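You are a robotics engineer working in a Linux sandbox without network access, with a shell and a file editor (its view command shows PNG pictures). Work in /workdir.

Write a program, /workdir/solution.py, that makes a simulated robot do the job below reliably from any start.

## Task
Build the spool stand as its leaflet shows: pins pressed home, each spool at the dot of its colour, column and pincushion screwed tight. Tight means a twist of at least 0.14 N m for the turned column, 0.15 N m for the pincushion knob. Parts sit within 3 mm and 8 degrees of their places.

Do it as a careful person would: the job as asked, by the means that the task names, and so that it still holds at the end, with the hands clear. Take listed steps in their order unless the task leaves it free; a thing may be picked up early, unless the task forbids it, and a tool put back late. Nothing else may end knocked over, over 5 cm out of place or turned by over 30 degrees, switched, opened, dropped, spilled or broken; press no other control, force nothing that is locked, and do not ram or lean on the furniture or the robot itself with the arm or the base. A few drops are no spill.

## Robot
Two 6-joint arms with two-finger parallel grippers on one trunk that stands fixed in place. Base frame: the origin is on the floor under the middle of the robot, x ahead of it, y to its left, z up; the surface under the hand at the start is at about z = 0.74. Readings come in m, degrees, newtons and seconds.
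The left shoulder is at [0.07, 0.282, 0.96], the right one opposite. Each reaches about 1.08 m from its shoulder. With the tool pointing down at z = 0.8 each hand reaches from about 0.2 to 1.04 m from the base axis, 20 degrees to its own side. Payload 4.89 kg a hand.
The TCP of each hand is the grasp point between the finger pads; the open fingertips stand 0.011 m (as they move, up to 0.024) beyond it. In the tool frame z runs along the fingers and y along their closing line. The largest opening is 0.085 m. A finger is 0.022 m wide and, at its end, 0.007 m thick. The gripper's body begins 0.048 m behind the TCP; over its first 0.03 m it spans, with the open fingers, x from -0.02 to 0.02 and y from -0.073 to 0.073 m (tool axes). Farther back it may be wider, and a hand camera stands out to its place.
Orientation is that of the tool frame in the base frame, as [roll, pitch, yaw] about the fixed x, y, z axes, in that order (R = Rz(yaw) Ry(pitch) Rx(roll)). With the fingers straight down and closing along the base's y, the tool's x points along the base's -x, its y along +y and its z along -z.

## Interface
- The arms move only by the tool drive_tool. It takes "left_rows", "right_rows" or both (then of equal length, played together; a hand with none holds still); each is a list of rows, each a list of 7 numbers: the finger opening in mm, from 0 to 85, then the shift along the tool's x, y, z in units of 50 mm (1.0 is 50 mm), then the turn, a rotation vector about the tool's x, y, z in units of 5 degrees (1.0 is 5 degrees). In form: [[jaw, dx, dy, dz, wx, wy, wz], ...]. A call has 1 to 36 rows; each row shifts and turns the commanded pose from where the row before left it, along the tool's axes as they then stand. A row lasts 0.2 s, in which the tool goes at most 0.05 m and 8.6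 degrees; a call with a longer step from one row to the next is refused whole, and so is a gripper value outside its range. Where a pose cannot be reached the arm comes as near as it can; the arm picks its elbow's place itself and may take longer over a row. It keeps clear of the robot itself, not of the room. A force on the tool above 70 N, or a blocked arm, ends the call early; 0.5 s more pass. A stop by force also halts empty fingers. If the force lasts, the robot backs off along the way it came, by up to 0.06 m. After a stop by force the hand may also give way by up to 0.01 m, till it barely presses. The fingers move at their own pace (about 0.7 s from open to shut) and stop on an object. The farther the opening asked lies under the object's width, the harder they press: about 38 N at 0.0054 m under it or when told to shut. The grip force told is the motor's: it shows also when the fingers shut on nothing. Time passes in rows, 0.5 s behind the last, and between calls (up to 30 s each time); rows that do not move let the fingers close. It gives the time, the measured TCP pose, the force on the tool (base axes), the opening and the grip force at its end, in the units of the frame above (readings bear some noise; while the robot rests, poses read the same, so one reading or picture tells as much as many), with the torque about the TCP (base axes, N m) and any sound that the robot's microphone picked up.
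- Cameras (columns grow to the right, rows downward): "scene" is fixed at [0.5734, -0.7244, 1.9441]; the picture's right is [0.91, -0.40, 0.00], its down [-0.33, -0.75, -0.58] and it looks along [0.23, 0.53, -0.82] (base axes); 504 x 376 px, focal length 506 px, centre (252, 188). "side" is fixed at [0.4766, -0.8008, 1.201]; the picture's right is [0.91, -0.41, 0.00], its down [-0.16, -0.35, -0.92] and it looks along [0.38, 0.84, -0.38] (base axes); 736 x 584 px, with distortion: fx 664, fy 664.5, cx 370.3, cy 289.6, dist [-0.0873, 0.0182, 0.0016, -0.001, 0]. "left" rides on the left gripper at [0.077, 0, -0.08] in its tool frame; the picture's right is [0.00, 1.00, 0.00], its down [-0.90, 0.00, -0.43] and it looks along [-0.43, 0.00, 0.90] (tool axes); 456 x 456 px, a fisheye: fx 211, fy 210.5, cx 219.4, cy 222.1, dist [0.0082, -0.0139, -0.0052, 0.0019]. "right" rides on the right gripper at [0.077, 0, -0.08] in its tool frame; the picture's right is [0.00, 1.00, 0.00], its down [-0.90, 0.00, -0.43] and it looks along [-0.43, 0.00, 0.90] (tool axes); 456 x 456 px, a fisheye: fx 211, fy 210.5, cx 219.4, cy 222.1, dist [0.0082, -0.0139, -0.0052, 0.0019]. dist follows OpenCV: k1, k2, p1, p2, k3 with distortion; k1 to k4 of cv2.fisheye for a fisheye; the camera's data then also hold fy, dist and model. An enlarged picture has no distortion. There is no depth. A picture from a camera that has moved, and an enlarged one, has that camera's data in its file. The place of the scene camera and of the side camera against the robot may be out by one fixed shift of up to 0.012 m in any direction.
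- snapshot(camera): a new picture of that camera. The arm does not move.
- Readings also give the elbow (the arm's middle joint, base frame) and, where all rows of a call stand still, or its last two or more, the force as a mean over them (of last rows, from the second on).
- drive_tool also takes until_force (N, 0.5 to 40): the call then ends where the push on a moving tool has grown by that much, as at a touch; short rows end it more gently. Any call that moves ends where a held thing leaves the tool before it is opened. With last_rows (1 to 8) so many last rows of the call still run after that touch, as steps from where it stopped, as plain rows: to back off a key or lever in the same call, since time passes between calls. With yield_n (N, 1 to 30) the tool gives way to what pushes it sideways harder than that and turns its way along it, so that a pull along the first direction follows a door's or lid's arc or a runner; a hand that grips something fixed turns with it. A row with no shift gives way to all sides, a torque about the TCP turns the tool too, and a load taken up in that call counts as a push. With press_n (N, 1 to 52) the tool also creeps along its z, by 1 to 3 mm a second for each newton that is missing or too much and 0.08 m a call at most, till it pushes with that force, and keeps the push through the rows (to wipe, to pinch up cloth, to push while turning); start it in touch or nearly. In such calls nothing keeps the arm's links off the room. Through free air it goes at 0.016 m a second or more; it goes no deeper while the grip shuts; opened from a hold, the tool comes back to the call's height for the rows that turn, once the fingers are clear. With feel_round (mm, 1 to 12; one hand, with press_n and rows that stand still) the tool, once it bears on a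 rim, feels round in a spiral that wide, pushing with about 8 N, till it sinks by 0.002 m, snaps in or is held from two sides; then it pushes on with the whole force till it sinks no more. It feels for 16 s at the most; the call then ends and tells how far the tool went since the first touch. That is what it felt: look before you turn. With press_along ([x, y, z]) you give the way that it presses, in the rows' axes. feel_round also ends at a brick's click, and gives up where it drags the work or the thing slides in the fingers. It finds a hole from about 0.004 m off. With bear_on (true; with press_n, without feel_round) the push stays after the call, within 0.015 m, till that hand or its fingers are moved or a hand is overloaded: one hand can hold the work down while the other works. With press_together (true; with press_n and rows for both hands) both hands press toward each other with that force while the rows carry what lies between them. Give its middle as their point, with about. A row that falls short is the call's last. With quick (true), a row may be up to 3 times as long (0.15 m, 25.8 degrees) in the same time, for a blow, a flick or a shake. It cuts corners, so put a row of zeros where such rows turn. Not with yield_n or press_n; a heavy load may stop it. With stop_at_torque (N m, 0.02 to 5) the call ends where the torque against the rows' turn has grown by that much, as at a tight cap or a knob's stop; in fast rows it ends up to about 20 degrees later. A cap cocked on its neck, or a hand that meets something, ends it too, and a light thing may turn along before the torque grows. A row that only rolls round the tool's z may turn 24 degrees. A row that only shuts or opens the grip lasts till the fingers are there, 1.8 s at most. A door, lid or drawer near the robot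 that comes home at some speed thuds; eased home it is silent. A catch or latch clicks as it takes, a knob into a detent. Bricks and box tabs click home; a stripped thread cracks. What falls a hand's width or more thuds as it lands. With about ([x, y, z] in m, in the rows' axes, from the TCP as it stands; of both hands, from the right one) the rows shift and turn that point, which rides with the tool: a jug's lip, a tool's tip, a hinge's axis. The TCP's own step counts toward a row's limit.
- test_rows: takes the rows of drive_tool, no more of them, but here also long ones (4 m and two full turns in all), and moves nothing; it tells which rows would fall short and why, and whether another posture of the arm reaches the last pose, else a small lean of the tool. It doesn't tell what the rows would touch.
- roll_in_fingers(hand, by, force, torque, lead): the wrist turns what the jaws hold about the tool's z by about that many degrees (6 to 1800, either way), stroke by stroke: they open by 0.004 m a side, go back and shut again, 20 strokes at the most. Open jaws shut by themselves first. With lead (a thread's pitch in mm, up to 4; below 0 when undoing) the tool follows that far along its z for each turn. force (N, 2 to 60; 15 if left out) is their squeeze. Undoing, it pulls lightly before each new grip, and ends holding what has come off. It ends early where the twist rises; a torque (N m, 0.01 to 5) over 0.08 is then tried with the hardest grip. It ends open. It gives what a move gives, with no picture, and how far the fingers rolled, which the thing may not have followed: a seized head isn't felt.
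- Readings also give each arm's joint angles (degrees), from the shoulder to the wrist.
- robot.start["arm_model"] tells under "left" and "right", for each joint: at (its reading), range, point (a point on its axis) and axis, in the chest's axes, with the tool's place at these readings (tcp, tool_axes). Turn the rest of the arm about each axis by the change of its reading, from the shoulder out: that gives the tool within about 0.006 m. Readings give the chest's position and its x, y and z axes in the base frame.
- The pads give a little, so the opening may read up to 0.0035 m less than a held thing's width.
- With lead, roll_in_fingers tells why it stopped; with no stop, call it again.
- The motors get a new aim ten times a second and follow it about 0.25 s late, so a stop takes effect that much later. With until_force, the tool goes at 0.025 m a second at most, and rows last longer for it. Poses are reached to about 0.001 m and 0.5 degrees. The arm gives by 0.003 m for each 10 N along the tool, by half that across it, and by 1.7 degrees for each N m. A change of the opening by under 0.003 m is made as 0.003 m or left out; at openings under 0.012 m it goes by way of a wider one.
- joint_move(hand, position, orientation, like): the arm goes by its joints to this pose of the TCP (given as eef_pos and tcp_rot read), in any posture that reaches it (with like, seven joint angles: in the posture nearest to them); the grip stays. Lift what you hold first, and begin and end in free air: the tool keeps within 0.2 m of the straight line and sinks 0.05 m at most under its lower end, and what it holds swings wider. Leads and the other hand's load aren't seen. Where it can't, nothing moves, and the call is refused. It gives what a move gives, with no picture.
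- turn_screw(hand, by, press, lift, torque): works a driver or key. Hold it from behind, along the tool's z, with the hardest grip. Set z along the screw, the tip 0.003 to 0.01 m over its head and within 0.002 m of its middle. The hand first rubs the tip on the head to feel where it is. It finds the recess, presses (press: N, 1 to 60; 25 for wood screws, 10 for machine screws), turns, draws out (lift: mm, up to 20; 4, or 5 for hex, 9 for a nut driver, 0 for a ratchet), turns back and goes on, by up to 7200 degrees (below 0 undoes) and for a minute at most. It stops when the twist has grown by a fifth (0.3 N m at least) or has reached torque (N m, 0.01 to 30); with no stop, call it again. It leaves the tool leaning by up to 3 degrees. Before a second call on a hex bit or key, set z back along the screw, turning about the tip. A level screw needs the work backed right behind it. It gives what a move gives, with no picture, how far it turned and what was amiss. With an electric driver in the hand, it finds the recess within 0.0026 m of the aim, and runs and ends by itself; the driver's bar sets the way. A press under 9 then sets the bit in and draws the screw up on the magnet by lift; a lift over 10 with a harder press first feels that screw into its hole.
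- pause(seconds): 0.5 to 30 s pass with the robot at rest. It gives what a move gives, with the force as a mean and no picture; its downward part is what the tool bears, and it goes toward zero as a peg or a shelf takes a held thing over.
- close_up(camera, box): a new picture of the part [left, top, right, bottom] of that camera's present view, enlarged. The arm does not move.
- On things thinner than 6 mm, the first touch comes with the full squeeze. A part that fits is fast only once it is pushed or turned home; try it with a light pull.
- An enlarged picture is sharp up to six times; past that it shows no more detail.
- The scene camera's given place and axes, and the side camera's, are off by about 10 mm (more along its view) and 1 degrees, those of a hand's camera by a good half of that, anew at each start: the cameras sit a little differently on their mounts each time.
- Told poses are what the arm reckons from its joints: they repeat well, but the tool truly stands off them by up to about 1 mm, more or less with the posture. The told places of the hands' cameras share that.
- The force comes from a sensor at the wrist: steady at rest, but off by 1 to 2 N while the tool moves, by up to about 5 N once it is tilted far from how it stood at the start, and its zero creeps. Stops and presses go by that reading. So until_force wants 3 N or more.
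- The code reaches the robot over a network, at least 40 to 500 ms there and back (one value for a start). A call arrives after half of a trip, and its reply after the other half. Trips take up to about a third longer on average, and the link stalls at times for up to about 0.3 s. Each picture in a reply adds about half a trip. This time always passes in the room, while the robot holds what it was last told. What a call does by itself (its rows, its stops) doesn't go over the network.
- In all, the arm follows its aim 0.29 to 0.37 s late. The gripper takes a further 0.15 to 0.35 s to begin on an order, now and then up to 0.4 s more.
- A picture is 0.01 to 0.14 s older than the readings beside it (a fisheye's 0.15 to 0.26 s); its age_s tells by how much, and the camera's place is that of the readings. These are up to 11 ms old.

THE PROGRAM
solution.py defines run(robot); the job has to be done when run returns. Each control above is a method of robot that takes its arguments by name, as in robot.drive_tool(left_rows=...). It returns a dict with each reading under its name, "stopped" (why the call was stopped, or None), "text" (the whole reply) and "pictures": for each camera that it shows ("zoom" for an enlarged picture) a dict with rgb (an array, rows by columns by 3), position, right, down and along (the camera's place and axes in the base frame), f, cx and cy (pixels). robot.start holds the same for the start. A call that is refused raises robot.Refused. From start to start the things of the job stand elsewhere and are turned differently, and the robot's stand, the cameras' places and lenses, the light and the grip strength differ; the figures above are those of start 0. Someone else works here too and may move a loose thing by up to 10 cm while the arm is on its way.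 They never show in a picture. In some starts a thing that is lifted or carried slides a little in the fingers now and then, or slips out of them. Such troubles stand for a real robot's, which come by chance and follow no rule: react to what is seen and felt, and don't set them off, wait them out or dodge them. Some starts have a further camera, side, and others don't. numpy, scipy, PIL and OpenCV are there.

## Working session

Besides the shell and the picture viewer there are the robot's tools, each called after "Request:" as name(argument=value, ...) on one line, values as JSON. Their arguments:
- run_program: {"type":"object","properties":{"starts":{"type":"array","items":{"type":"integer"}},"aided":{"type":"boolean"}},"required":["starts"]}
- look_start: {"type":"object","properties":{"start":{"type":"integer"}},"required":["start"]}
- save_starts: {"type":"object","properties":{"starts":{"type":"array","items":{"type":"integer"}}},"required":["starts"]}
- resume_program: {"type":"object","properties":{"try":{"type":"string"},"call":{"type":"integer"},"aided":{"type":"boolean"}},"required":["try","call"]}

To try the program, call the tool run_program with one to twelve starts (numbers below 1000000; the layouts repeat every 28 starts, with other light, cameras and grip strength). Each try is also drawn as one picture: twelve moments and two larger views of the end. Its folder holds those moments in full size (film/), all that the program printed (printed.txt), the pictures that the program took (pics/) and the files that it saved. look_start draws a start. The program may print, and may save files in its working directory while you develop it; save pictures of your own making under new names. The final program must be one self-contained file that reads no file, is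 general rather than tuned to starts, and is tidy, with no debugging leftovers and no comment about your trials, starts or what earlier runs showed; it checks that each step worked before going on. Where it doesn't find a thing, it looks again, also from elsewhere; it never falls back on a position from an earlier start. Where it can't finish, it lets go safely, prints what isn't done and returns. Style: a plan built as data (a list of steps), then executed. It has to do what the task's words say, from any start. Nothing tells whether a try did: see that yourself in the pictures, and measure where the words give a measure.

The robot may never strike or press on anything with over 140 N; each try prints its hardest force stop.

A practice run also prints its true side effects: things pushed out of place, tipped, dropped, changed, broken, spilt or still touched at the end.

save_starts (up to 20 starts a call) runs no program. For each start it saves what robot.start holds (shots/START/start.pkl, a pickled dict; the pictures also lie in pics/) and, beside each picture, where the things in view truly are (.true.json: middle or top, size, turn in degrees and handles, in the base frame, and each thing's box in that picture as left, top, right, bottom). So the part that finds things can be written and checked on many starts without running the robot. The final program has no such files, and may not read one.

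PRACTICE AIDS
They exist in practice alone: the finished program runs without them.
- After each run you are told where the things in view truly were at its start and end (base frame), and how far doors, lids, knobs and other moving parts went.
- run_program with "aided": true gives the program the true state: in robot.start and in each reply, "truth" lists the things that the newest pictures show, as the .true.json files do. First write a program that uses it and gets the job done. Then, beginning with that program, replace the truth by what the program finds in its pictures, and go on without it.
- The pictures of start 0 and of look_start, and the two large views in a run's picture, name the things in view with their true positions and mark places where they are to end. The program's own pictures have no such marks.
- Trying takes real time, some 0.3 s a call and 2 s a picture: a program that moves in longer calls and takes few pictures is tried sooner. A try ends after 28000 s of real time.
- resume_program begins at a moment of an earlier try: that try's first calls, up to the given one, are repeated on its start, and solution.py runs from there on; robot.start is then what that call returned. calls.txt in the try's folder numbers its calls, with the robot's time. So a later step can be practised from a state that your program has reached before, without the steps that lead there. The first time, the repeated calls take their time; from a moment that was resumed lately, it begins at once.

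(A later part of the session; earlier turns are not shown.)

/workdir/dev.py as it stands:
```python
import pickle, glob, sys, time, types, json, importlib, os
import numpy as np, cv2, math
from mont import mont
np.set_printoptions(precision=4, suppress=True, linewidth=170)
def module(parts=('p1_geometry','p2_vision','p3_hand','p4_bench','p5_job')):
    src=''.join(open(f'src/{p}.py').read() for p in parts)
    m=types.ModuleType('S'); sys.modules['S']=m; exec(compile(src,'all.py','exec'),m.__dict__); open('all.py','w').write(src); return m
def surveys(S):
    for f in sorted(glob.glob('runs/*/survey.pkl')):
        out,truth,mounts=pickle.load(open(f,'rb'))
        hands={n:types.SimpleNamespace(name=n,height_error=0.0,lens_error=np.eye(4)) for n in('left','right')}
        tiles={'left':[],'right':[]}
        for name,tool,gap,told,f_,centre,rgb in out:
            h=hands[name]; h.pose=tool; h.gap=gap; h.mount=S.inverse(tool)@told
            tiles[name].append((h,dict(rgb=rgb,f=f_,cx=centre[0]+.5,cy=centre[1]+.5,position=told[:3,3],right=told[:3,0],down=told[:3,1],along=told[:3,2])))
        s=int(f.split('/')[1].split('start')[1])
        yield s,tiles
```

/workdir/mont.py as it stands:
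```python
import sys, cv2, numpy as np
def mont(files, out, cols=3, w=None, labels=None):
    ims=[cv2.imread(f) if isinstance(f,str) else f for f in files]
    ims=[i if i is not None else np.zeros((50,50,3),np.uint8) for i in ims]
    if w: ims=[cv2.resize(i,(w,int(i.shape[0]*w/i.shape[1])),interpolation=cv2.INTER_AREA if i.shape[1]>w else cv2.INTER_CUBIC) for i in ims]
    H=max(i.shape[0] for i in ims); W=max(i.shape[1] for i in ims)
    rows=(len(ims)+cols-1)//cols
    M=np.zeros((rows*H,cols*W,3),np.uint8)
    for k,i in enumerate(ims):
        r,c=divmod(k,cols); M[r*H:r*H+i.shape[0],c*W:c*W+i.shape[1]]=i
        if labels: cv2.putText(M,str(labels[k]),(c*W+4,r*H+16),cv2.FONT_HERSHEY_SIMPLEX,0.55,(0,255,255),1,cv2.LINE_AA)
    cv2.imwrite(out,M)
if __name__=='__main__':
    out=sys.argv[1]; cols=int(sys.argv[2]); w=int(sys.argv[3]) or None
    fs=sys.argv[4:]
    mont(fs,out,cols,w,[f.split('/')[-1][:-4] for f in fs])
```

```bash
cd /workdir && for s in 400 401 402 403 404 405 406 407 408 409 410 411; do echo "== $s"; grep -E "will drop|INJECTED|TROUBLE|left the tool|END" runs/013_start$s/log.txt | cut -c1-130 | awk '!seen[substr($0, index($0,"]"))]++'; done
```

```text
== 400
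[0 0s] will drop {'pin 3': 0.5984087634632717, 'column': 0.3737346102913996}
[82 221s] INJECTED DROP column
[85 227s] TROUBLE the column slipped out of the fingers
[257 595s] INJECTED DROP pin 3
[260 601s] TROUBLE the pin 3 slipped out of the fingers
[602 1395s] TROUBLE the thimble is not where it was
[641 1482s] TROUBLE no free way for the arm
[641 1482s] END real 3827 cpu 303
== 401
[0 0s] will drop {'knob': 0.803831632632239, 'pink spool': 0.5902456627333291}
[42 133s] TROUBLE the right camera did not see the base well
[396 1045s] INJECTED DROP pink spool
[399 1052s] TROUBLE the pink spool slipped out of the fingers
[460 1197s] INJECTED DROP knob
[463 1204s] TROUBLE the knob slipped out of the fingers
[520 1288s] TROUBLE the fingers missed the knob
[796 1722s] END real 3281 cpu 377
== 402
[0 0s] will drop {'green spool': 0.8609313540175562, 'red spool': 0.31827912403420644}
[273 618s] INJECTED DROP red spool
[276 623s] TROUBLE the red spool slipped out of the fingers
[336 742s] INJECTED DROP green spool
[339 751s] TROUBLE the green spool slipped out of the fingers
[597 1326s] END real 3534 cpu 253
== 403
[0 0s] will drop {'pink spool': 0.36382483860842496, 'thimble': 0.6039809244025496}
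[111 252s] TROUBLE the fingers missed the base
[158 358s]     l n5  [ 611.4 -180.7  891.5] roll 1.4 F [-0.5  0.9 -0.9] Tz -0.01 gap 11.6 gf 30.6 stopped in row 5 (left hand): th
[158 358s] TROUBLE the column slipped out of the fingers
[415 893s] INJECTED DROP pink spool
[418 898s] TROUBLE the pink spool slipped out of the fingers
[604 1312s] INJECTED DROP thimble
[607 1319s] TROUBLE the thimble slipped out of the fingers
[626 1338s] TROUBLE the thimble cannot be taken and set down
[707 1467s] END real 3807 cpu 312
== 404
[0 0s] will drop {'pin 5': 0.4998295617463141, 'deck': 0.85294793441983}
[258 673s] INJECTED DROP pin 5
[261 680s] TROUBLE the pin 5 slipped out of the fingers
[389 977s] TROUBLE the fingers missed the blue spool
[447 1123s] INJECTED DROP deck
[450 1133s] TROUBLE the deck slipped out of the fingers
[491 1215s] TROUBLE the fingers missed the deck
[526 1283s] TROUBLE the deck is not where it was
[681 1610s] END real 3053 cpu 339
== 405
[0 0s] will drop {'red spool': 0.17529315430457784, 'blue spool': 0.5138636860833412}
[110 268s] TROUBLE the fingers missed the base
[352 764s] INJECTED DROP red spool
[355 769s] TROUBLE the red spool slipped out of the fingers
[405 840s] TROUBLE the red spool cannot be taken and set down
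[502 972s] END real 2175 cpu 241
== 406
[0 0s] will drop {'pink spool': 0.5177346702417932, 'bobbin 2': 0.4500261924822483}
[315 798s] INJECTED DROP pink spool
[318 803s] TROUBLE the pink spool slipped out of the fingers
[496 1257s] INJECTED DROP bobbin 2
[499 1264s] TROUBLE the bobbin 2 slipped out of the fingers
[537 1334s] TROUBLE the thimble is not where it was
[571 1416s] END real 3565 cpu 253
== 407
[0 0s] will drop {'deck': 0.19979417952937978, 'red spool': 0.7183508607782185}
[287 679s] INJECTED DROP red spool
[290 687s] TROUBLE the red spool slipped out of the fingers
[411 975s] INJECTED DROP deck
[414 980s] TROUBLE the deck slipped out of the fingers
[603 1427s] END real 3531 cpu 244
== 408
[0 0s] will drop {'pin 4': 0.767556495378396, 'knob': 0.7142851385456584}
[105 290s]     l n14  [686.5  80.7 907.1] roll 5.2 F [-1.  -0.5  1. ] Tz 0.0 gap 0.0 gf 31.6 stopped in row 6 (left hand): the hel
[105 290s] TROUBLE the column slipped out of the fingers
[251 631s] INJECTED DROP pin 4
[254 639s] TROUBLE the pin 4 slipped out of the fingers
[288 687s] TROUBLE the pin 4 cannot be taken and set down
[449 939s] END real 2061 cpu 241
== 409
[0 0s] will drop {'thimble': 0.5136132524325647, 'bobbin 2': 0.414935968345143}
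[385 863s]     l n5  [880.6 327.  806.3] roll 7.1 F [-0.5 -0.5  0.2] Tz -0.01 gap 0.0 gf 20.3 stopped in row 5 (left hand): the he
[385 863s] TROUBLE the deck slipped out of the fingers
[536 1215s] INJECTED DROP bobbin 2
[539 1220s] TROUBLE the bobbin 2 slipped out of the fingers
[580 1294s] INJECTED DROP thimble
[583 1300s] TROUBLE the thimble slipped out of the fingers
[618 1375s] END real 3533 cpu 275
== 410
[0 0s] will drop {'yellow spool': 0.8337297072888159, 'pin 3': 0.28807736253412}
[205 502s] INJECTED DROP pin 3
[208 506s] TROUBLE the pin 3 slipped out of the fingers
[313 719s] INJECTED DROP yellow spool
[316 726s] TROUBLE the yellow spool slipped out of the fingers
[565 1297s] END real 3408 cpu 241
== 411
[0 0s] will drop {'green spool': 0.735815785975504, 'red spool': 0.5276978227927417}
[106 261s] TROUBLE the fingers missed the column
[306 716s] INJECTED DROP red spool
[309 722s] TROUBLE the red spool slipped out of the fingers
[383 883s] INJECTED DROP green spool
[386 891s] TROUBLE the green spool slipped out of the fingers
[681 1562s] END real 3849 cpu 279
```

```bash
cd /workdir && W=180 ./lg 013_start400 530 641 | grep -v "recognise \(leaflet\|rack\|base\)" | head -80
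```

```text
[530 1224s] r n3 [630.5 59.4 933.5] roll 152.0 F [-0.9 1. 2.8] Tz 0.0 gap 47.6 
[531 1226s] r n3 [630.5 59.4 933.6] roll 152.0 F [-0.4 1.4 0.8] Tz -0.02 gap 47.6 
[531 1226s] left 1.4
[532 1228s] r n1 [630.5 58.8 933.6] roll 152.1 F [-0.2 -0.3 0.5] Tz -0.04 gap 61.6 
[533 1228s] fit deck share 0.79 moved [0.2 0.1 0.1] turned [ 0. 0. -0.1] at [630.4 59.1 891.8] truth-est [ 0.6 -0.1 0.2] yaw -110.0 est 160.2
[535 1234s] r n3 [630.8 58.4 933.9] roll -159.8 F [-0.5 -1.2 0.6] Tz 0.0 gap 61.6 
[536 1236s] r n1 [631.2 59.2 933.8] roll -159.7 F [-0.6 0.8 0.7] Tz 0.0 gap 47.6 
[537 1245s] r n36 {press_n: 10.57, stop_at_torque: 0.08} [630.6 59.8 932.1] roll 112.2 F [-5.6 -1.9 10. ] Tz -0.01 gap 47.6 
[538 1246s] r n5 {press_n: 10.57, stop_at_torque: 0.08} [630.8 59.7 931.8] roll 152.0 F [-2.7 -0.7 9.4] Tz 0.01 gap 47.6 
[539 1248s] r n3 [630.7 59.6 931.8] roll 152.0 F [-1.5 1.1 3. ] Tz -0.05 gap 47.6 
[540 1249s] r n3 [630.7 59.5 931.8] roll 152.0 F [-1.2 1.5 2.8] Tz -0.04 gap 47.6 
[541 1251s] r n3 [630.7 59.5 931.8] roll 152.0 F [-0.9 1.9 0.8] Tz -0.02 gap 47.6 
[541 1251s] left -0.6
[542 1252s] r n1 [631.2 58.6 931.8] roll 151.9 F [-0.6 0.1 0.7] Tz -0.03 gap 62.4 
[543 1252s] fit deck share 0.78 moved [ 0.7 -0.2 -0. ] turned [0. 0. 0.] at [631.1 58.9 891.8] truth-est [-0.1 0.1 0.2] yaw -110.0 est 160.3
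[545 1259s] r n3 [631.8 58. 931.6] roll -159.8 F [-0.2 -0.8 0.7] Tz -0.02 gap 62.4 
[546 1261s] r n1 [631.6 59.2 932.2] roll -159.8 F [-0.6 1.6 0.6] Tz -0.03 gap 47.6 
[547 1275s] r n36 {press_n: 10.66, stop_at_torque: 0.08} [631.3 60.3 930.4] roll 112.1 F [-4.4 0.3 10.9] Tz 0.01 gap 47.6 
[548 1277s] r n5 {press_n: 10.66, stop_at_torque: 0.08} [631.8 60. 930.2] roll 152.2 F [-2.7 0.8 10. ] Tz -0.01 gap 47.6 
[549 1279s] r n3 [631.8 59.9 930.2] roll 152.2 F [-1.7 1.8 2.9] Tz -0.01 gap 47.6 
[550 1280s] r n3 [631.8 59.9 930.2] roll 152.2 F [-1.7 1.7 2.9] Tz -0.01 gap 47.6 
[551 1282s] r n3 [631.8 59.8 930.2] roll 152.2 F [-1.3 2.1 1. ] Tz -0.01 gap 47.6 
[551 1282s] left -2.6
[552 1283s] r n1 [631.9 58.7 930.2] roll 152.1 F [-0.9 0.3 0.7] Tz -0.01 gap 61.6 
[553 1283s] fit deck share 0.78 moved [ 0.3 -0.4 -0.2] turned [ 0. 0. -0.1] at [631.4 58.6 891.6] truth-est [0.6 0.4 0.4] yaw -110.0 est 160.2
[555 1290s] r n3 [631.7 57.5 930.1] roll -160.0 F [-0.7 -0.8 0.2] Tz -0.02 gap 61.6 
[556 1292s] r n1 [631.4 58.5 930.4] roll -160.0 F [-0.7 1.4 0.6] Tz 0.0 gap 47.6 
[557 1297s] r n36 {press_n: 10.23, stop_at_torque: 0.08} [630.7 58.9 929.5] roll -20.4 F [-0.4 -1.4 1. ] Tz -0.09 gap 47.6 STOP21 torque
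[558 1299s] r n8 {press_n: 8.23} [630.8 59. 929.5] roll -17.8 F [-1.1 -2. 8.2] Tz 0.07 gap 47.6 
[559 1301s] r n8 {press_n: 8.23} [630.8 59.1 929.5] roll -14.7 F [-1.5 -2.3 8.1] Tz 0.1 gap 47.6 
[560 1304s] r n8 {press_n: 8.23} [630.8 59.1 929.5] roll -12.1 F [-2. -1.8 8.3] Tz 0.1 gap 47.6 
[561 1306s] r n8 {press_n: 8.23} [630.9 59.2 929.5] roll -9.1 F [-1.6 -2.2 8.3] Tz 0.15 gap 47.6 
[562 1309s] r n8 {press_n: 8.23} [630.9 59.2 929.4] roll -5.9 F [-1.3 -1.8 7.8] Tz 0.17 gap 47.6 
[563 1311s] r n8 {press_n: 8.23} [630.9 59.3 929.4] roll -3.1 F [-1.8 -1.6 7.9] Tz 0.2 gap 47.6 
[563 1311s] left -3.6
[563 1311s] release knob at [631.4 58.6 904.5]
[564 1313s] r n3 [630.9 59.2 929.4] roll -2.9 F [-0.9 -0.8 2. ] Tz 0.19 gap 47.6 
[565 1314s] r n1 [631.1 59.4 928.2] roll -2.8 F [-0.7 -0.3 0.3] Tz 0.01 gap 61.6 
[567 1316s] fit deck share 0.83 moved [0.5 0.7 0.1] turned [ 0. 0. -3.9] at [632. 59.2 891.8] truth-est [ 0. -0.2 0.2] yaw -114.0 est 156.3
[568 1316s] fit knob share 0.95 moved [-0.4 0.2 0.2] turned [ 0.1 -0.2 -0. ] at [631.5 59.5 923.6] truth-est [-0.5 -0.5 0.4]
[568 1316s] STEP bobbin 1
[568 1316s] take bobbin 1 right slant -15 for rest [636.7 16.5 886.7]
[570 1324s] settle bobbin 1 score 0.49 moved [0.3 0.2 0. ] at [ 913.2 -344.3 745.7] truth-est [-0.2 -0.7 0.3]
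[571 1326s] r n3 [ 907.5 -345.4 838.1] roll -3.9 F [-1.2 -1.6 0.3] Tz 0.05 gap 34.8 
[572 1330s] r n17 {until_force: 5} [ 908.3 -344.6 769. ] roll -3.8 F [-0.7 -1.7 1. ] Tz 0.07 gap 34.8 
[573 1331s] r n1 [ 908.3 -344.7 769.1] roll -4.3 F [-1.2 -1.7 0.8] Tz 0.06 gap 20.4 
[574 1333s] r n5 [ 908.4 -344.2 799.1] roll -4.3 F [-1.1 -1.4 0.2] Tz 0.0 gap 20.4 
[576 1339s] fit bobbin 1 in hand share 0.94 moved [-0. 0. -0.] turned [ 0. 0.1 -0. ] at [636.9 16.1 944.3] truth-est [ 0.1 -0.1 -0.3]
[577 1339s] fit deck share 0.78 moved [-0.2 0.1 0.2] turned [ 0. 0. -0.1] at [631.7 59.3 892. ] truth-est [ 0.3 -0.3 0. ] yaw -114.0 est 156.2
[578 1343s] r n4 [637.3 11.5 952.3] roll -74.7 F [-0.7 0.5 0.8] Tz -0.02 gap 20.4 
[579 1344s] r n3 [637.3 11.5 952.4] roll -74.7 F [-0.8 0.5 0.8] Tz -0.03 gap 20.4 
[580 1348s] r n16 {until_force: 4} [637.3 11.3 916. ] roll -74.7 F [-0.6 0.1 1.8] Tz 0.01 gap 20.4 STOP15 force
[580 1348s] left 0.0
[580 1348s] release bobbin 1 at [636.4 16.6 886.9]
[581 1350s] r n1 [637.2 11.3 916. ] roll -74.7 F [-0.6 0.2 1.2] Tz 0.02 gap 34.4 
[583 1352s] fit deck share 0.76 moved [-0.2 0. -0.2] turned [ 0. 0. -0.1] at [631.5 59.3 891.8] truth-est [ 0.5 -0.3 0.2] yaw -114.0 est 156.1
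[584 1352s] fit bobbin 1 share 0.94 moved [ 0.3 -0.2 -0.1] turned [-0.1 -0. 0. ] at [636.4 16.4 892.3] truth-est [ 0.6 -0.4 0.7]
[584 1352s] STEP bobbin 2
[584 1352s] take bobbin 2 right slant 0 for rest [666.2 84.7 886.7]
[586 1360s] settle bobbin 2 score 0.59 moved [-0.1 -0.5 0. ] at [ 759.5 -249.8 745.4] truth-est [-0.5 -0.2 0.6]
[587 1362s] r n3 [ 760.2 -249.2 835.6] roll 32.9 F [-0.3 -0.9 0.6] Tz 0.0 gap 34.4 
[588 1366s] r n17 {until_force: 5} [ 760.2 -249.3 764.7] roll 32.9 F [-0.3 -0.5 1.2] Tz 0.0 gap 34.4 
[589 1368s] r n1 [ 759.8 -249.3 764.6] roll 32.8 F [-0.3 -0.9 1.3] Tz -0.01 gap 20.4 
[590 1370s] r n5 [ 759.9 -249.1 794.6] roll 32.9 F [-0.4 -0.8 0.5] Tz -0.04 gap 20.4 
[592 1375s] fit bobbin 2 in hand share 0.94 moved [0.4 0. 0. ] turned [0. 0.2 0. ] at [665.8 85.6 941.1] truth-est [ 0.2 -0.6 -0.1]
[593 1375s] fit deck share 0.80 moved [ 0.4 0. -0. ] turned [0. 0. 0.2] at [631.9 59.4 891.8] truth-est [ 0.1 -0.4 0.2] yaw -114.0 est 156.4
[594 1379s] r n3 [667. 85.9 946.3] roll -6.4 F [-0.1 -0.4 0.4] Tz 0.0 gap 20.4 
[595 1380s] r n3 [666.9 85.9 946.3] roll -6.4 F [-0.3 -0.6 0.6] Tz 0.01 gap 20.4 
[596 1384s] r n16 {until_force: 4} [666.9 85.3 911.8] roll -6.4 F [-0.4 -1.3 1.7] Tz -0.02 gap 20.4 STOP14 force
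[596 1384s] left 0.1
[596 1384s] release bobbin 2 at [666.6 84.9 886.7]
[597 1386s] r n1 [666.9 85.3 911.8] roll -6.4 F [-0.1 -1. 0.8] Tz -0.02 gap 34.4 
[599 1388s] fit deck share 0.78 moved [-0.1 -0. 0.1] turned [0. 0. 0.] at [631.8 59.3 891.9] truth-est [ 0.2 -0.3 0.1] yaw -114.0 est 156.4
[600 1388s] fit bobbin 2 share 0.93 moved [ 0. 0.4 -0.1] turned [-0.2 0.1 0. ] at [666.5 85.3 892.4] truth-est [-0.5 -0.3 0.6]
[600 1388s] STEP thimble
[600 1388s] take thimble right slant -15 for rest [592.4 76.6 886.8]
[602 1395s] settle thimble score 0.06 moved [-4.7 7.6 0. ] at [ 756. -243.2 751.1] truth-est [109. 265.2 -2.1] tilt 90
[602 1395s] TROUBLE the thimble is not where it was
[602 1395s] PREPARE
[605 1404s] l n1 [ 488.5 235.4 1180.1] roll 7.7 F [-0.4 3.2 -0.7] Tz -0.16 gap 85.2 
```

```bash
cd /workdir && W=170 ./lg 013_start400 82 140 | grep -E "thimble|bobbin|column|STEP|TROUBLE"; echo; W=170 ./lg 013_start400 260 300 | grep -E "thimble|bobbin|pin|STEP|TROUBLE"; echo;  W=170 ./lg 013_start400 603 641 | grep -v " fit base"; ls runs/013_start400/*pano*
```

```text
[82 221s] INJECTED DROP column
[85 227s] TROUBLE the column slipped out of the fingers
[102 243s] recognise column 0.60 [ 774.8 -106.2 755.9] tipped 90 truth-est [-0.8 -0.8 0.1] tilt 90
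[102 243s] recognise bobbin 1 1.00 [ 913.6 -343.9 745.7] tipped 0 truth-est [-0.6 -1.1 0.3]
[102 243s] recognise bobbin 2 1.00 [ 756.1 -246.5 745.6] tipped 0 truth-est [ 2.9 -3.5 0.4]
[102 243s] recognise thimble 0.35 [790.6 271.3 751.2] tipped 0 truth-est [ 74.4 -249.3 -2.2] tilt 90
[118 279s] recognise thimble 0.37 [852.5 79.4 751.2] tipped 0 truth-est [ 12.5 -57.4 -2.2] tilt 90
[134 304s] recognise thimble 0.43 [ 760.6 -250.7 751.1] tipped 0 truth-est [104.4 272.7 -2.1] tilt 90
[134 304s] STEP column
[134 304s] take column right slant 45 for stand [ 640. -120. 740.]
[136 320s] settle column score 0.52 moved [-3.4 -0. 0.3] at [ 771.4 -106.6 756.2] truth-est [ 2.6 -0.4 -0.2] tilt 90

[260 601s] TROUBLE the pin 3 slipped out of the fingers
[278 621s] recognise pin 3 0.66 [753. -34.1 742.8] tipped 90 truth-est [-1. 0.1 0.2] tilt 90
[278 621s] recognise pink spool 1.00 [ 704. -260.1 764.3] tipped 0 truth-est [-1. 0.1 0.7]
[278 621s] recognise bobbin 1 1.00 [ 912.8 -344.5 745.7] tipped 0 truth-est [ 0.2 -0.5 0.3]
[278 621s] recognise bobbin 2 0.00 
[278 621s] recognise thimble 0.37 [ 757.6 -239.6 751.1] tipped 0 truth-est [107.4 261.6 -2.1] tilt 90
[294 651s] recognise bobbin 2 0.00 
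[294 651s] recognise thimble 0.38 [ 760. -250.4 751.1] tipped 0 truth-est [105. 272.4 -2.1] tilt 90

[605 1404s] l n1 [ 488.5 235.4 1180.1] roll 7.7 F [-0.4 3.2 -0.7] Tz -0.16 gap 85.2 
[614 1414s] r n1 [ 490.2 -237. 1179.6] roll 7.5 F [-1.6 -2.1 0.1] Tz 0.09 gap 85.2 
[620 1414s] recognise leaflet 1.00 [1048.5 -336.2 781.3] tipped 0 
[620 1414s] recognise base 1.00 [631.6 61.6 752.2] tipped 0 truth-est [-0.6 -2.6 -0.7] yaw -112.0 est 157.3
[620 1414s] recognise rack 1.00 [819. 172.7 752.1] tipped 0 
[620 1414s] recognise thimble 0.52 [871.4 18. 750. ] tipped 90 truth-est [-6.4 4. -1. ] tilt 90
[620 1414s] STEP thimble
[620 1414s] take thimble right slant 90 for stand [ 649.9 -114.9 750. ]
[622 1439s] settle thimble score 0.34 moved [-5. -0.3 0. ] at [866.6 17.9 750. ] truth-est [-1.6 4.1 -1. ] tilt 90
[622 1439s] TROUBLE the thimble is not where it was
[622 1439s] PREPARE
[633 1459s] r n1 [ 468.8 -280.7 1180. ] roll 0.6 F [-1.1 -2.4 0.1] Tz 0.13 gap 85.2 
[639 1459s] recognise leaflet 1.00 [1048.7 -335.3 781.4] tipped 0 
[639 1459s] recognise base 1.00 [631.8 61. 752.1] tipped 0 truth-est [-0.8 -2. -0.6] yaw -112.0 est 157.3
[639 1459s] recognise rack 1.00 [819.3 171.9 752.1] tipped 0 
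[639 1459s] recognise thimble 0.52 [ 481.4 -682. 750. ] tipped 90 truth-est [383.6 704. -1. ] tilt 90
[639 1459s] STEP thimble
[639 1459s] take thimble right slant -30 for rest [593.9 78.3 886.7]
[641 1482s] settle thimble score 0.27 moved [15.3 12.4 -0. ] at [ 475.5 -676.6 749.9] truth-est [389.5 698.6 -0.9] tilt 90
[641 1482s] TROUBLE the thimble is not where it was
[641 1482s] PREPARE
[641 1482s] TROUBLE no free way for the arm
[641 1482s] PREPARE
[641 1482s] TROUBLE no free way for the arm
[641 1482s] PREPARE
[641 1482s] TROUBLE no free way for the arm
[641 1482s] PREPARE
[641 1482s] TROUBLE no free way for the arm
[641 1482s] TROUBLE no free way for the arm
[641 1482s] END real 3827 cpu 303
runs/013_start400/v0008_pano.jpg
runs/013_start400/v0016_pano.jpg
runs/013_start400/v0050_pano.jpg
runs/013_start400/v0058_pano.jpg
runs/013_start400/v0066_pano.jpg
runs/013_start400/v0074_pano.jpg
runs/013_start400/v0094_pano.jpg
runs/013_start400/v0102_pano.jpg
runs/013_start400/v0110_pano.jpg
runs/013_start400/v0118_pano.jpg
runs/013_start400/v0126_pano.jpg
runs/013_start400/v0134_pano.jpg
runs/013_start400/v0269_pano.jpg
runs/013_start400/v0278_pano.jpg
runs/013_start400/v0286_pano.jpg
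runs/013_start400/v0294_pano.jpg
runs/013_start400/v0302_pano.jpg
runs/013_start400/v0310_pano.jpg
runs/013_start400/v0611_pano.jpg
runs/013_start400/v0620_pano.jpg
runs/013_start400/v0630_pano.jpg
runs/013_start400/v0639_pano.jpg
```

```bash
cd /workdir && cat mk.py shot.py; python - <<'E'
import cv2,glob,numpy as np
fs=['runs/013_start400/v0620_pano.jpg','runs/013_start400/v0639_pano.jpg']
ims=[cv2.imread(f) for f in fs]; print([i.shape for i in ims])
a=[cv2.resize(i,(900,int(900*i.shape[0]/i.shape[1]))) for i in ims]
h=min(x.shape[0] for x in a)
top=np.hstack([x[:h] for x in a])
b=[cv2.resize(cv2.imread(f),(600,600)) for f in sorted(glob.glob('runs/013_start400/v0622_set*'))+sorted(glob.glob('runs/013_start400/v0641_set*'))+sorted(glob.glob('runs/013_start400/v0602_set*'))]
cv2.imwrite('tmp/m.jpg',np.vstack([top,np.hstack(b[:3])]))
E
```

```text
import sys, glob, cv2
from mont import mont
# mk.py cols size run:call[:name] ...
cols,size=int(sys.argv[1]),int(sys.argv[2]); ims=[]
for a in sys.argv[3:]:
    run,calls=a.split(':')[:2]; name=(a.split(':')+[''])[2]
    d=glob.glob(f'runs/*{run}')[-1] if not run.isdigit() else sorted(glob.glob(f'runs/*_start{run}'))[-1]
    for c in calls.split(','):
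        for f in sorted(glob.glob(f'{d}/v{int(c):04d}_*{name}*.jpg'))[-1:]:
            im=cv2.imread(f); k=size/max(im.shape[:2]); im=cv2.resize(im,None,fx=k,fy=k,interpolation=cv2.INTER_AREA)
            cv2.putText(im,f'{run} {f.split("/")[-1][1:-4]}',(4,16),0,.5,(255,255,255),1); ims.append(im)
mont(ims,'tmp/m.jpg',cols)
"""Exact replay of a picture with the state that the program had when it took it."""
from dev import *; import replay, re, functools
S=replay.devmodule(); MM=S.MM; DEG=S.DEG
def rundir(start): return sorted(glob.glob(f'runs/*_start{start}'))[-1][5:]
def shot(start,call,pano=False):
    run=rundir(start) if isinstance(start,int) else start
    st=pickle.load(open(f'runs/{run}/p{call:04d}.pkl','rb')); b=S._restore(None,st); h=b.bench.hands[st['looker']=='right']
    F=replay.files(run)
    v=S.View(S.stitched([replay.load(F[c]) for c in range(call-5,call+1)]) if pano else replay.load(F[call]),h)
    if h.table_colour is None: h.table_colour=v.median(S.grid(np.arange(0.58,1,0.015),np.arange(-0.4,0.4,0.025),[S.TABLE]))
    h.look=lambda *a:v
    return b,h,v
def lines(pattern,batch='012'):
    for d in sorted(glob.glob(f'runs/{batch}_start*')):
        for l in open(d+'/log.txt'):
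            m=re.match(r'\[(\d+) \d+s\] +(.*)',l)
            if m and (q:=re.match(pattern,m[2])): yield d[5:],int(m[1]),q
[(1094, 1626, 3), (1094, 1626, 3)]
```

View /workdir/tmp/m.jpg

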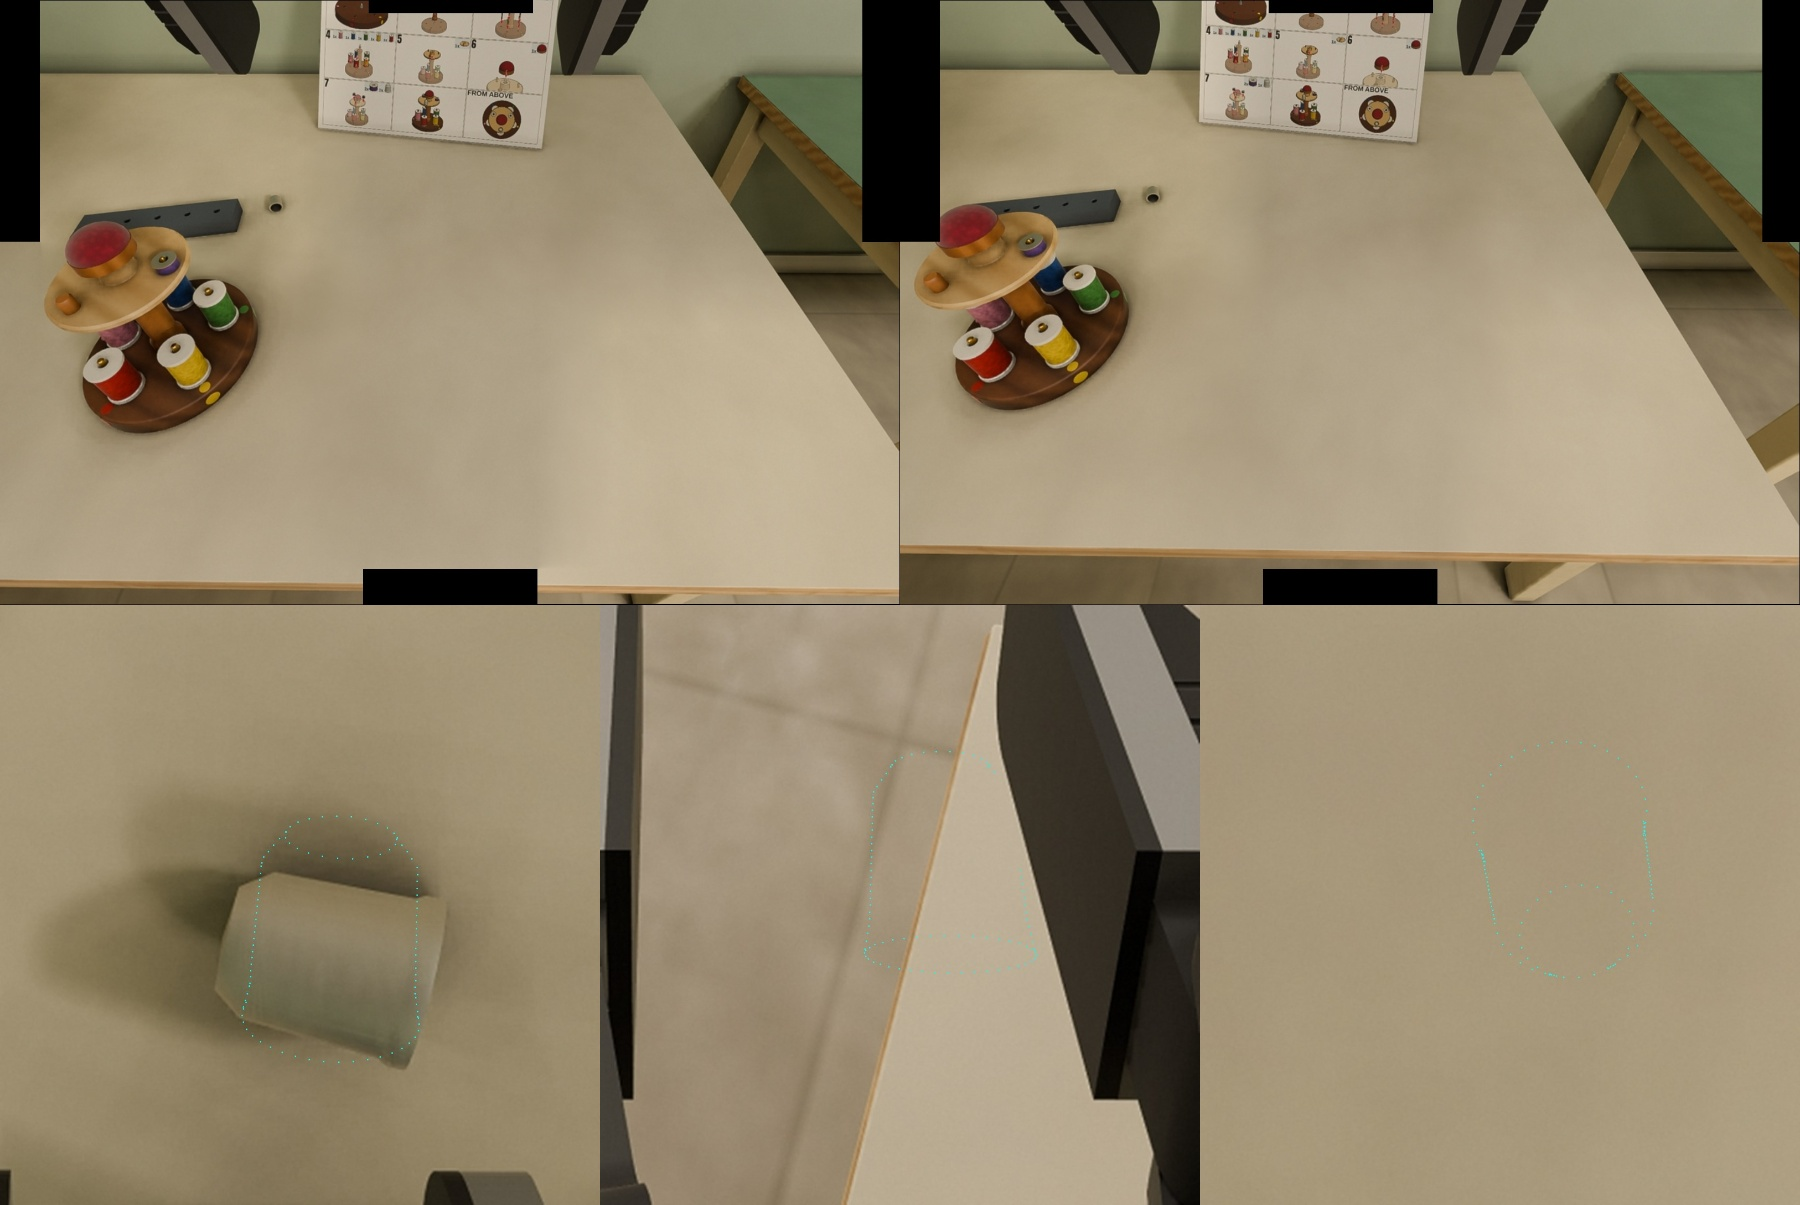

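```bash
cd /workdir && echo 401; W=170 ./lg 013_start401 0 100 | grep -E "settle base|calibr|TROUBLE|recognise base"; W=170 ./lg 013_start401 460 580 | grep -E "knob|TROUBLE|until|n1 .* gap [0-4]"; echo 404;  W=170 ./lg 013_start404 447 570 | grep -E "deck|TROUBLE|until|n1 .* gap [0-4]"; echo 405; W=170 ./lg 013_start405 352 425 | grep -E "red|TROUBLE";  echo 408; W=170 ./lg 013_start408 251 325 | grep -E "pin 4|TROUBLE"; echo 403; W=170 ./lg 013_start403 604 707 | grep -E "thimble|TROUBLE"
```

```text
401
[16 18s] recognise base 0.74 [725.3 91.5 753.3] tipped 0 truth-est [12.7 -3.5 -1.8] yaw 131.0 est 39.7
[19 60s] settle base score 0.52 moved [-2.4 -2.7 -2.3] at [741.3 90.5 758.6] truth-est [-3.3 -2.5 -7.1] yaw 131.0 est 40.3
[21 65s] settle base score 0.70 moved [-1.7 1. 0.5] at [738.4 86. 753.7] truth-est [-0.4 2. -2.2] yaw 131.0 est 40.4
[23 71s] settle base score 0.79 moved [-0.1 -0.8 0.6] at [739.7 89. 753.8] truth-est [-1.7 -1. -2.3] yaw 131.0 est 40.3
[25 76s] settle base score 0.78 moved [-1.9 3.4 1.9] at [739.2 90.4 751.7] truth-est [-1.2 -2.4 -0.2] yaw 131.0 est 40.3
[27 82s] settle base score 0.70 moved [-3.8 -1.1 3.4] at [738.3 89.4 752.9] truth-est [-0.3 -1.4 -1.4] yaw 131.0 est 40.2
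[29 89s] settle base score 0.58 moved [-2.9 -0.3 0.3] at [739.8 88.2 745.3] truth-est [-1.8 -0.2 6.2] yaw 131.0 est 40.7
[29 89s] calibrated left [-1.8 -0.4 2.1] [-1.1 0.8 -2.9] 0.1 [738.8 88.7 740. ]
[32 102s] settle base score 0.66 moved [-1.2 0.4 -1.7] at [748.4 92.6 764.3] truth-est [-10.4 -4.6 -12.8] yaw 131.0 est 39.7
[34 108s] settle base score 0.54 moved [-0.8 0.7 -1. ] at [720.8 104.4 766.5] truth-est [ 17.2 -16.4 -15. ] yaw 131.0 est 40.1
[36 115s] settle base score 0.46 moved [-0.6 -4.6 -1.2] at [722. 62.6 764.8] truth-est [ 16. 25.4 -13.3] yaw 131.0 est 41.7
[38 121s] settle base score 0.78 moved [-1.8 0.2 2.4] at [736.8 81.1 767.8] truth-est [ 1.2 6.9 -16.3] yaw 131.0 est 39.7
[40 127s] settle base score 0.46 moved [ 1.4 -3.8 -0.8] at [756.2 63.3 765.2] truth-est [-18.2 24.7 -13.7] yaw 131.0 est 40.5
[42 133s] settle base score 0.69 moved [-0.1 -0.1 0.3] at [743.3 98. 764.4] truth-est [ -5.3 -10. -12.9] yaw 131.0 est 39.9
[42 133s] TROUBLE the right camera did not see the base well
[58 153s] recognise base 0.72 [726. 92.8 752.7] tipped 0 truth-est [12. -4.8 -1.2] yaw 131.0 est 39.7
[60 191s] settle base score 0.65 moved [-2.4 0.3 -1.9] at [749.1 91.3 769.6] truth-est [-11.1 -3.3 -18.1] yaw 131.0 est 39.7
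[62 197s] settle base score 0.76 moved [-0.5 0.6 0.8] at [727.7 99.5 757.4] truth-est [ 10.3 -11.5 -5.9] yaw 131.0 est 39.9
[64 203s] settle base score 0.47 moved [-1.7 -1.4 -0.4] at [722.2 65.1 762.8] truth-est [ 15.8 22.9 -11.3] yaw 131.0 est 38.9
[66 209s] settle base score 0.45 moved [-3. 1.1 0.3] at [739.8 80.3 757.5] truth-est [-1.8 7.7 -6. ] yaw 131.0 est 40.1
[68 214s] settle base score 0.32 moved [ 2.6 -4.2 -1. ] at [757.3 59.3 769.2] truth-est [-19.3 28.7 -17.7] yaw 131.0 est 40.1
[70 220s] settle base score 0.71 moved [-1.7 0.8 2. ] at [743.5 97.4 762.8] truth-est [ -5.5 -9.4 -11.3] yaw 131.0 est 40.1
[70 220s] TROUBLE the right camera did not see the base well
[86 241s] recognise base 0.73 [724.9 91.5 753.2] tipped 0 truth-est [13.1 -3.5 -1.7] yaw 131.0 est 39.7
[88 279s] settle base score 0.61 moved [-1.7 0.4 -1. ] at [750.2 91.3 770.9] truth-est [-12.2 -3.3 -19.4] yaw 131.0 est 39.7
[90 285s] settle base score 0.78 moved [-1.2 0.9 0.5] at [728. 99.2 757.6] truth-est [ 10. -11.2 -6.1] yaw 131.0 est 39.9
[92 292s] settle base score 0.49 moved [-0.8 -1.9 -0.6] at [722.9 66.9 763.1] truth-est [ 15.1 21.1 -11.6] yaw 131.0 est 38.9
[94 297s] settle base score 0.50 moved [-3.7 1.2 0.5] at [740.1 80.4 758.2] truth-est [-2.1 7.6 -6.7] yaw 131.0 est 39.9
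[96 303s] settle base score 0.34 moved [-5.7 -6. 0.1] at [748.8 58. 770.9] truth-est [-10.8 30. -19.4] yaw 131.0 est 39.5
[98 308s] settle base score 0.73 moved [-3.1 2. 2.1] at [743.1 97.5 763.4] truth-est [ -5.1 -9.5 -11.9] yaw 131.0 est 40.1
[98 308s] calibrated right [ 0.9 6.6 14.3] [-5. -0.6 -6.3] 0.27 [738.1 87.6 740. ]
[460 1197s] INJECTED DROP knob
[463 1204s] l n1 [706.7 22.7 961.1] roll 0.6 F [-0.3 0.1 -0.8] Tz -0.02 gap 0.0 
[463 1204s] TROUBLE the knob slipped out of the fingers
[464 1206s] l n1 [706.7 22.7 961.1] roll 0.6 F [-0.3 0.1 -0.8] Tz -0.01 gap 20.0 
[481 1222s] recognise knob 0.00 
[497 1245s] recognise knob 0.00 
[513 1268s] recognise knob 0.00 
[513 1268s] STEP knob
[513 1268s] take knob right slant 0 for screw [702.6 62.3 906.1]
[518 1284s] r n14 {until_force: 5} [701.2 60.9 932.7] roll 0.0 F [ 0.3 -0.6 0.3] Tz 0.01 gap 62.4 
[520 1288s] TROUBLE the fingers missed the knob
[537 1308s] recognise knob 0.00 
[553 1331s] recognise knob 0.00 
[569 1357s] recognise knob 0.00 
[569 1357s] STEP knob
[569 1357s] take knob right slant 0 for screw [701.9 60.7 905.6]
[573 1372s] r n17 {until_force: 5} [701.9 60.8 933.4] roll 0.0 F [ 0.5 -0.4 0.2] Tz 0.02 gap 62.4 
[575 1376s] TROUBLE the fingers missed the knob
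404
[447 1123s] INJECTED DROP deck
[450 1133s] l n1 [ 677.5 127.3 1001.6] roll -132.2 F [-0.4 0.8 0.6] Tz 0.03 gap 0.0 
[450 1133s] TROUBLE the deck slipped out of the fingers
[451 1135s] l n1 [ 677.5 127.3 1001.7] roll -132.2 F [-0.4 0.8 0.6] Tz 0.02 gap 20.2 
[468 1155s] recognise deck 0.41 [779.6 99.3 777.1] tipped 0 truth-est [ 3.4 0.7 -23.1] yaw 97.0 est -160.5 tilt 175
[484 1190s] recognise deck 1.00 [788.1 103.2 777.3] tipped 0 truth-est [ -5.1 -3.2 -23.3] yaw 97.0 est 179.9 tilt 175
[484 1190s] STEP deck
[484 1190s] take deck right slant 0 for rest [654.6 115.9 880.2]
[486 1203s] settle deck score 0.48 moved [-3.8 -2.7 -0.4] at [784.3 100.5 776.9] truth-est [ -1.3 -0.5 -22.9] yaw 97.0 est 160.5 tilt 175
[489 1212s] r n14 {until_force: 5} [783.9 100.8 801. ] roll 46.5 F [ 0.5 -0.2 0.8] Tz -0.01 gap 44.3 
[490 1213s] r n1 [783.9 100.8 801.1] roll 46.5 F [ 0.5 -0.2 0.9] Tz -0.02 gap 0.0 
[491 1215s] r n1 [783.9 100.8 801.1] roll 46.5 F [ 0.5 -0.2 0.9] Tz -0.02 gap 44.3 
[491 1215s] TROUBLE the fingers missed the deck
[508 1237s] recognise deck 0.41 [810.8 96.1 752.8] tipped 0 truth-est [-27.8 3.9 1.2] yaw 97.0 est -174.6 tilt 175
[524 1270s] recognise deck 1.00 [796.6 91.9 752.8] tipped 0 truth-est [-13.6 8.1 1.2] yaw 97.0 est -160.0 tilt 175
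[524 1270s] STEP deck
[524 1270s] take deck right slant 0 for rest [655.4 115.2 880.4]
[526 1283s] settle deck score 0.37 moved [-11.8 8.7 -0.1] at [784.7 100.5 752.7] truth-est [-1.7 -0.5 1.3] yaw 97.0 est 168.1 tilt 175
[526 1283s] TROUBLE the deck is not where it was
[543 1307s] recognise deck 0.43 [809.8 96.4 752.8] tipped 0 truth-est [-26.8 3.6 1.2] yaw 97.0 est 179.5 tilt 175
[559 1342s] recognise deck 1.00 [806.8 99.8 752.9] tipped 0 truth-est [-23.8 0.2 1.1] yaw 97.0 est -178.9 tilt 175
[559 1342s] STEP deck
[559 1342s] take deck left slant 0 for rest [654.9 115.5 880.7]
[562 1360s] settle deck score 0.40 moved [ 0.5 1.9 -0.1] at [807.2 101.7 752.7] truth-est [-24.2 -1.7 1.3] yaw 97.0 est 76.7 tilt 175
[565 1367s] l n15 {until_force: 5} [806. 98.6 838.2] roll -175.4 F [-1.1 1.5 0.8] Tz 0.0 gap 43.9 {left hand out of reach, approached as far as the arm can: row 1 (row 1:
[566 1369s] l n1 [806. 98.6 838.1] roll -175.4 F [-0.8 1.5 0.8] Tz 0.02 gap 0.0 
[567 1371s] l n1 [806. 98.6 838.1] roll -175.4 F [-0.8 1.5 0.8] Tz 0.01 gap 44.3 
[567 1371s] TROUBLE the fingers missed the deck
405
[352 764s] INJECTED DROP red spool
[355 769s] TROUBLE the red spool slipped out of the fingers
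[373 787s] recognise red spool 0.50 [ 859.8 -259.2 755.9] tipped 90 truth-est [2.2 2.2 0.1] tilt 90
[405 840s] STEP red spool
[405 840s] TROUBLE the red spool cannot be taken and set down
[421 858s] recognise red spool 1.00 [ 861.7 -260.4 755.8] tipped 90 truth-est [0.3 3.4 0.2] tilt 90
408
[251 631s] INJECTED DROP pin 4
[254 639s] TROUBLE the pin 4 slipped out of the fingers
[272 658s] recognise pin 4 0.36 [821.8 44.9 742.9] tipped 90 truth-est [-2.8 1.1 0.1] tilt 90
[288 687s] recognise pin 4 0.54 [820. 46.5 742.9] tipped 90 truth-est [-1. -0.5 0.1] tilt 90
[288 687s] STEP pin 4
[288 687s] TROUBLE the pin 4 cannot be taken and set down
[304 708s] recognise pin 4 0.32 [1030.5 -111.9 743. ] tipped 90 truth-est [-244.5 80.9 42. ] tilt 1
[320 738s] recognise pin 4 1.00 [820.2 46.5 743. ] tipped 90 truth-est [-1.2 -0.5 0. ] tilt 90
[320 738s] STEP pin 4
[320 738s] TROUBLE the pin 4 cannot be taken and set down
403
[604 1312s] INJECTED DROP thimble
[607 1319s] TROUBLE the thimble slipped out of the fingers
[626 1338s] recognise thimble 0.52 [803.1 2.2 896.8] tipped 90 truth-est [ 64.9 -125.2 -145.8]
[626 1338s] STEP thimble
[626 1338s] TROUBLE the thimble cannot be taken and set down
[642 1369s] recognise thimble 1.00 [800.2 2.1 896.8] tipped 90 truth-est [ 67.8 -125.1 -145.8]
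[642 1369s] STEP thimble
[642 1369s] TROUBLE the thimble cannot be taken and set down
[658 1383s] recognise thimble 1.00 [803.1 1. 896.7] tipped 90 truth-est [ 64.9 -124. -145.7]
[658 1383s] STEP thimble
[658 1383s] TROUBLE the thimble cannot be taken and set down
[674 1398s] recognise thimble 0.45 [ 869.1 -122.9 751.2] tipped 0 truth-est [-1.1 -0.1 -0.2]
[690 1431s] recognise thimble 1.00 [ 868.6 -123.2 751.3] tipped 0 truth-est [-0.6 0.2 -0.3]
[690 1431s] STEP thimble
[690 1431s] take thimble right slant 0 for rest [780.5 -17. 886.8]
[692 1438s] settle thimble score 0.58 moved [-0.9 0.9 -0.3] at [ 867.7 -122.3 751. ] truth-est [ 0.3 -0.7 -0. ]
[698 1450s] fit thimble in hand share 0.98 moved [0.3 0. 0. ] turned [-0.1 -0. 0.1] at [780.9 -16.6 948.9] truth-est [ 0.1 -0.4 0.1] tilt 1
[702 1458s] release thimble at [780.6 -17.4 886.6]
[706 1461s] fit thimble share 0.95 moved [ 0.2 -1.6 0.6] turned [-0.3 -0.8 -0. ] at [781.5 -17.5 898.3] truth-est [-0.5 -0.5 -0.3]
```

```bash
cd /workdir && python - <<'E'
import cv2,glob,numpy as np
def pano(s,c):
    im=cv2.imread(f'runs/013_start{s}/v{c:04d}_pano.jpg'); im=cv2.resize(im,(900,606),interpolation=cv2.INTER_AREA); cv2.putText(im,f'{s} {c}',(50,30),0,.8,(0,0,255),2); return im
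def last(s,c): return [int(f.split('/v')[1][:4]) for f in sorted(glob.glob(f'runs/013_start{s}/v*_pano.jpg')) if int(f.split('/v')[1][:4])<=c][-2:]
rows=[]
for s,c in((401,481),(404,468),(405,373),(408,288)):
    a,b=last(s,c); rows.append(np.hstack([pano(s,a),pano(s,b)]))
cv2.imwrite('tmp/m.jpg',np.vstack(rows[:2])); cv2.imwrite('tmp/m2.jpg',np.vstack(rows[2:]))
E
```

```text
(no output)
```

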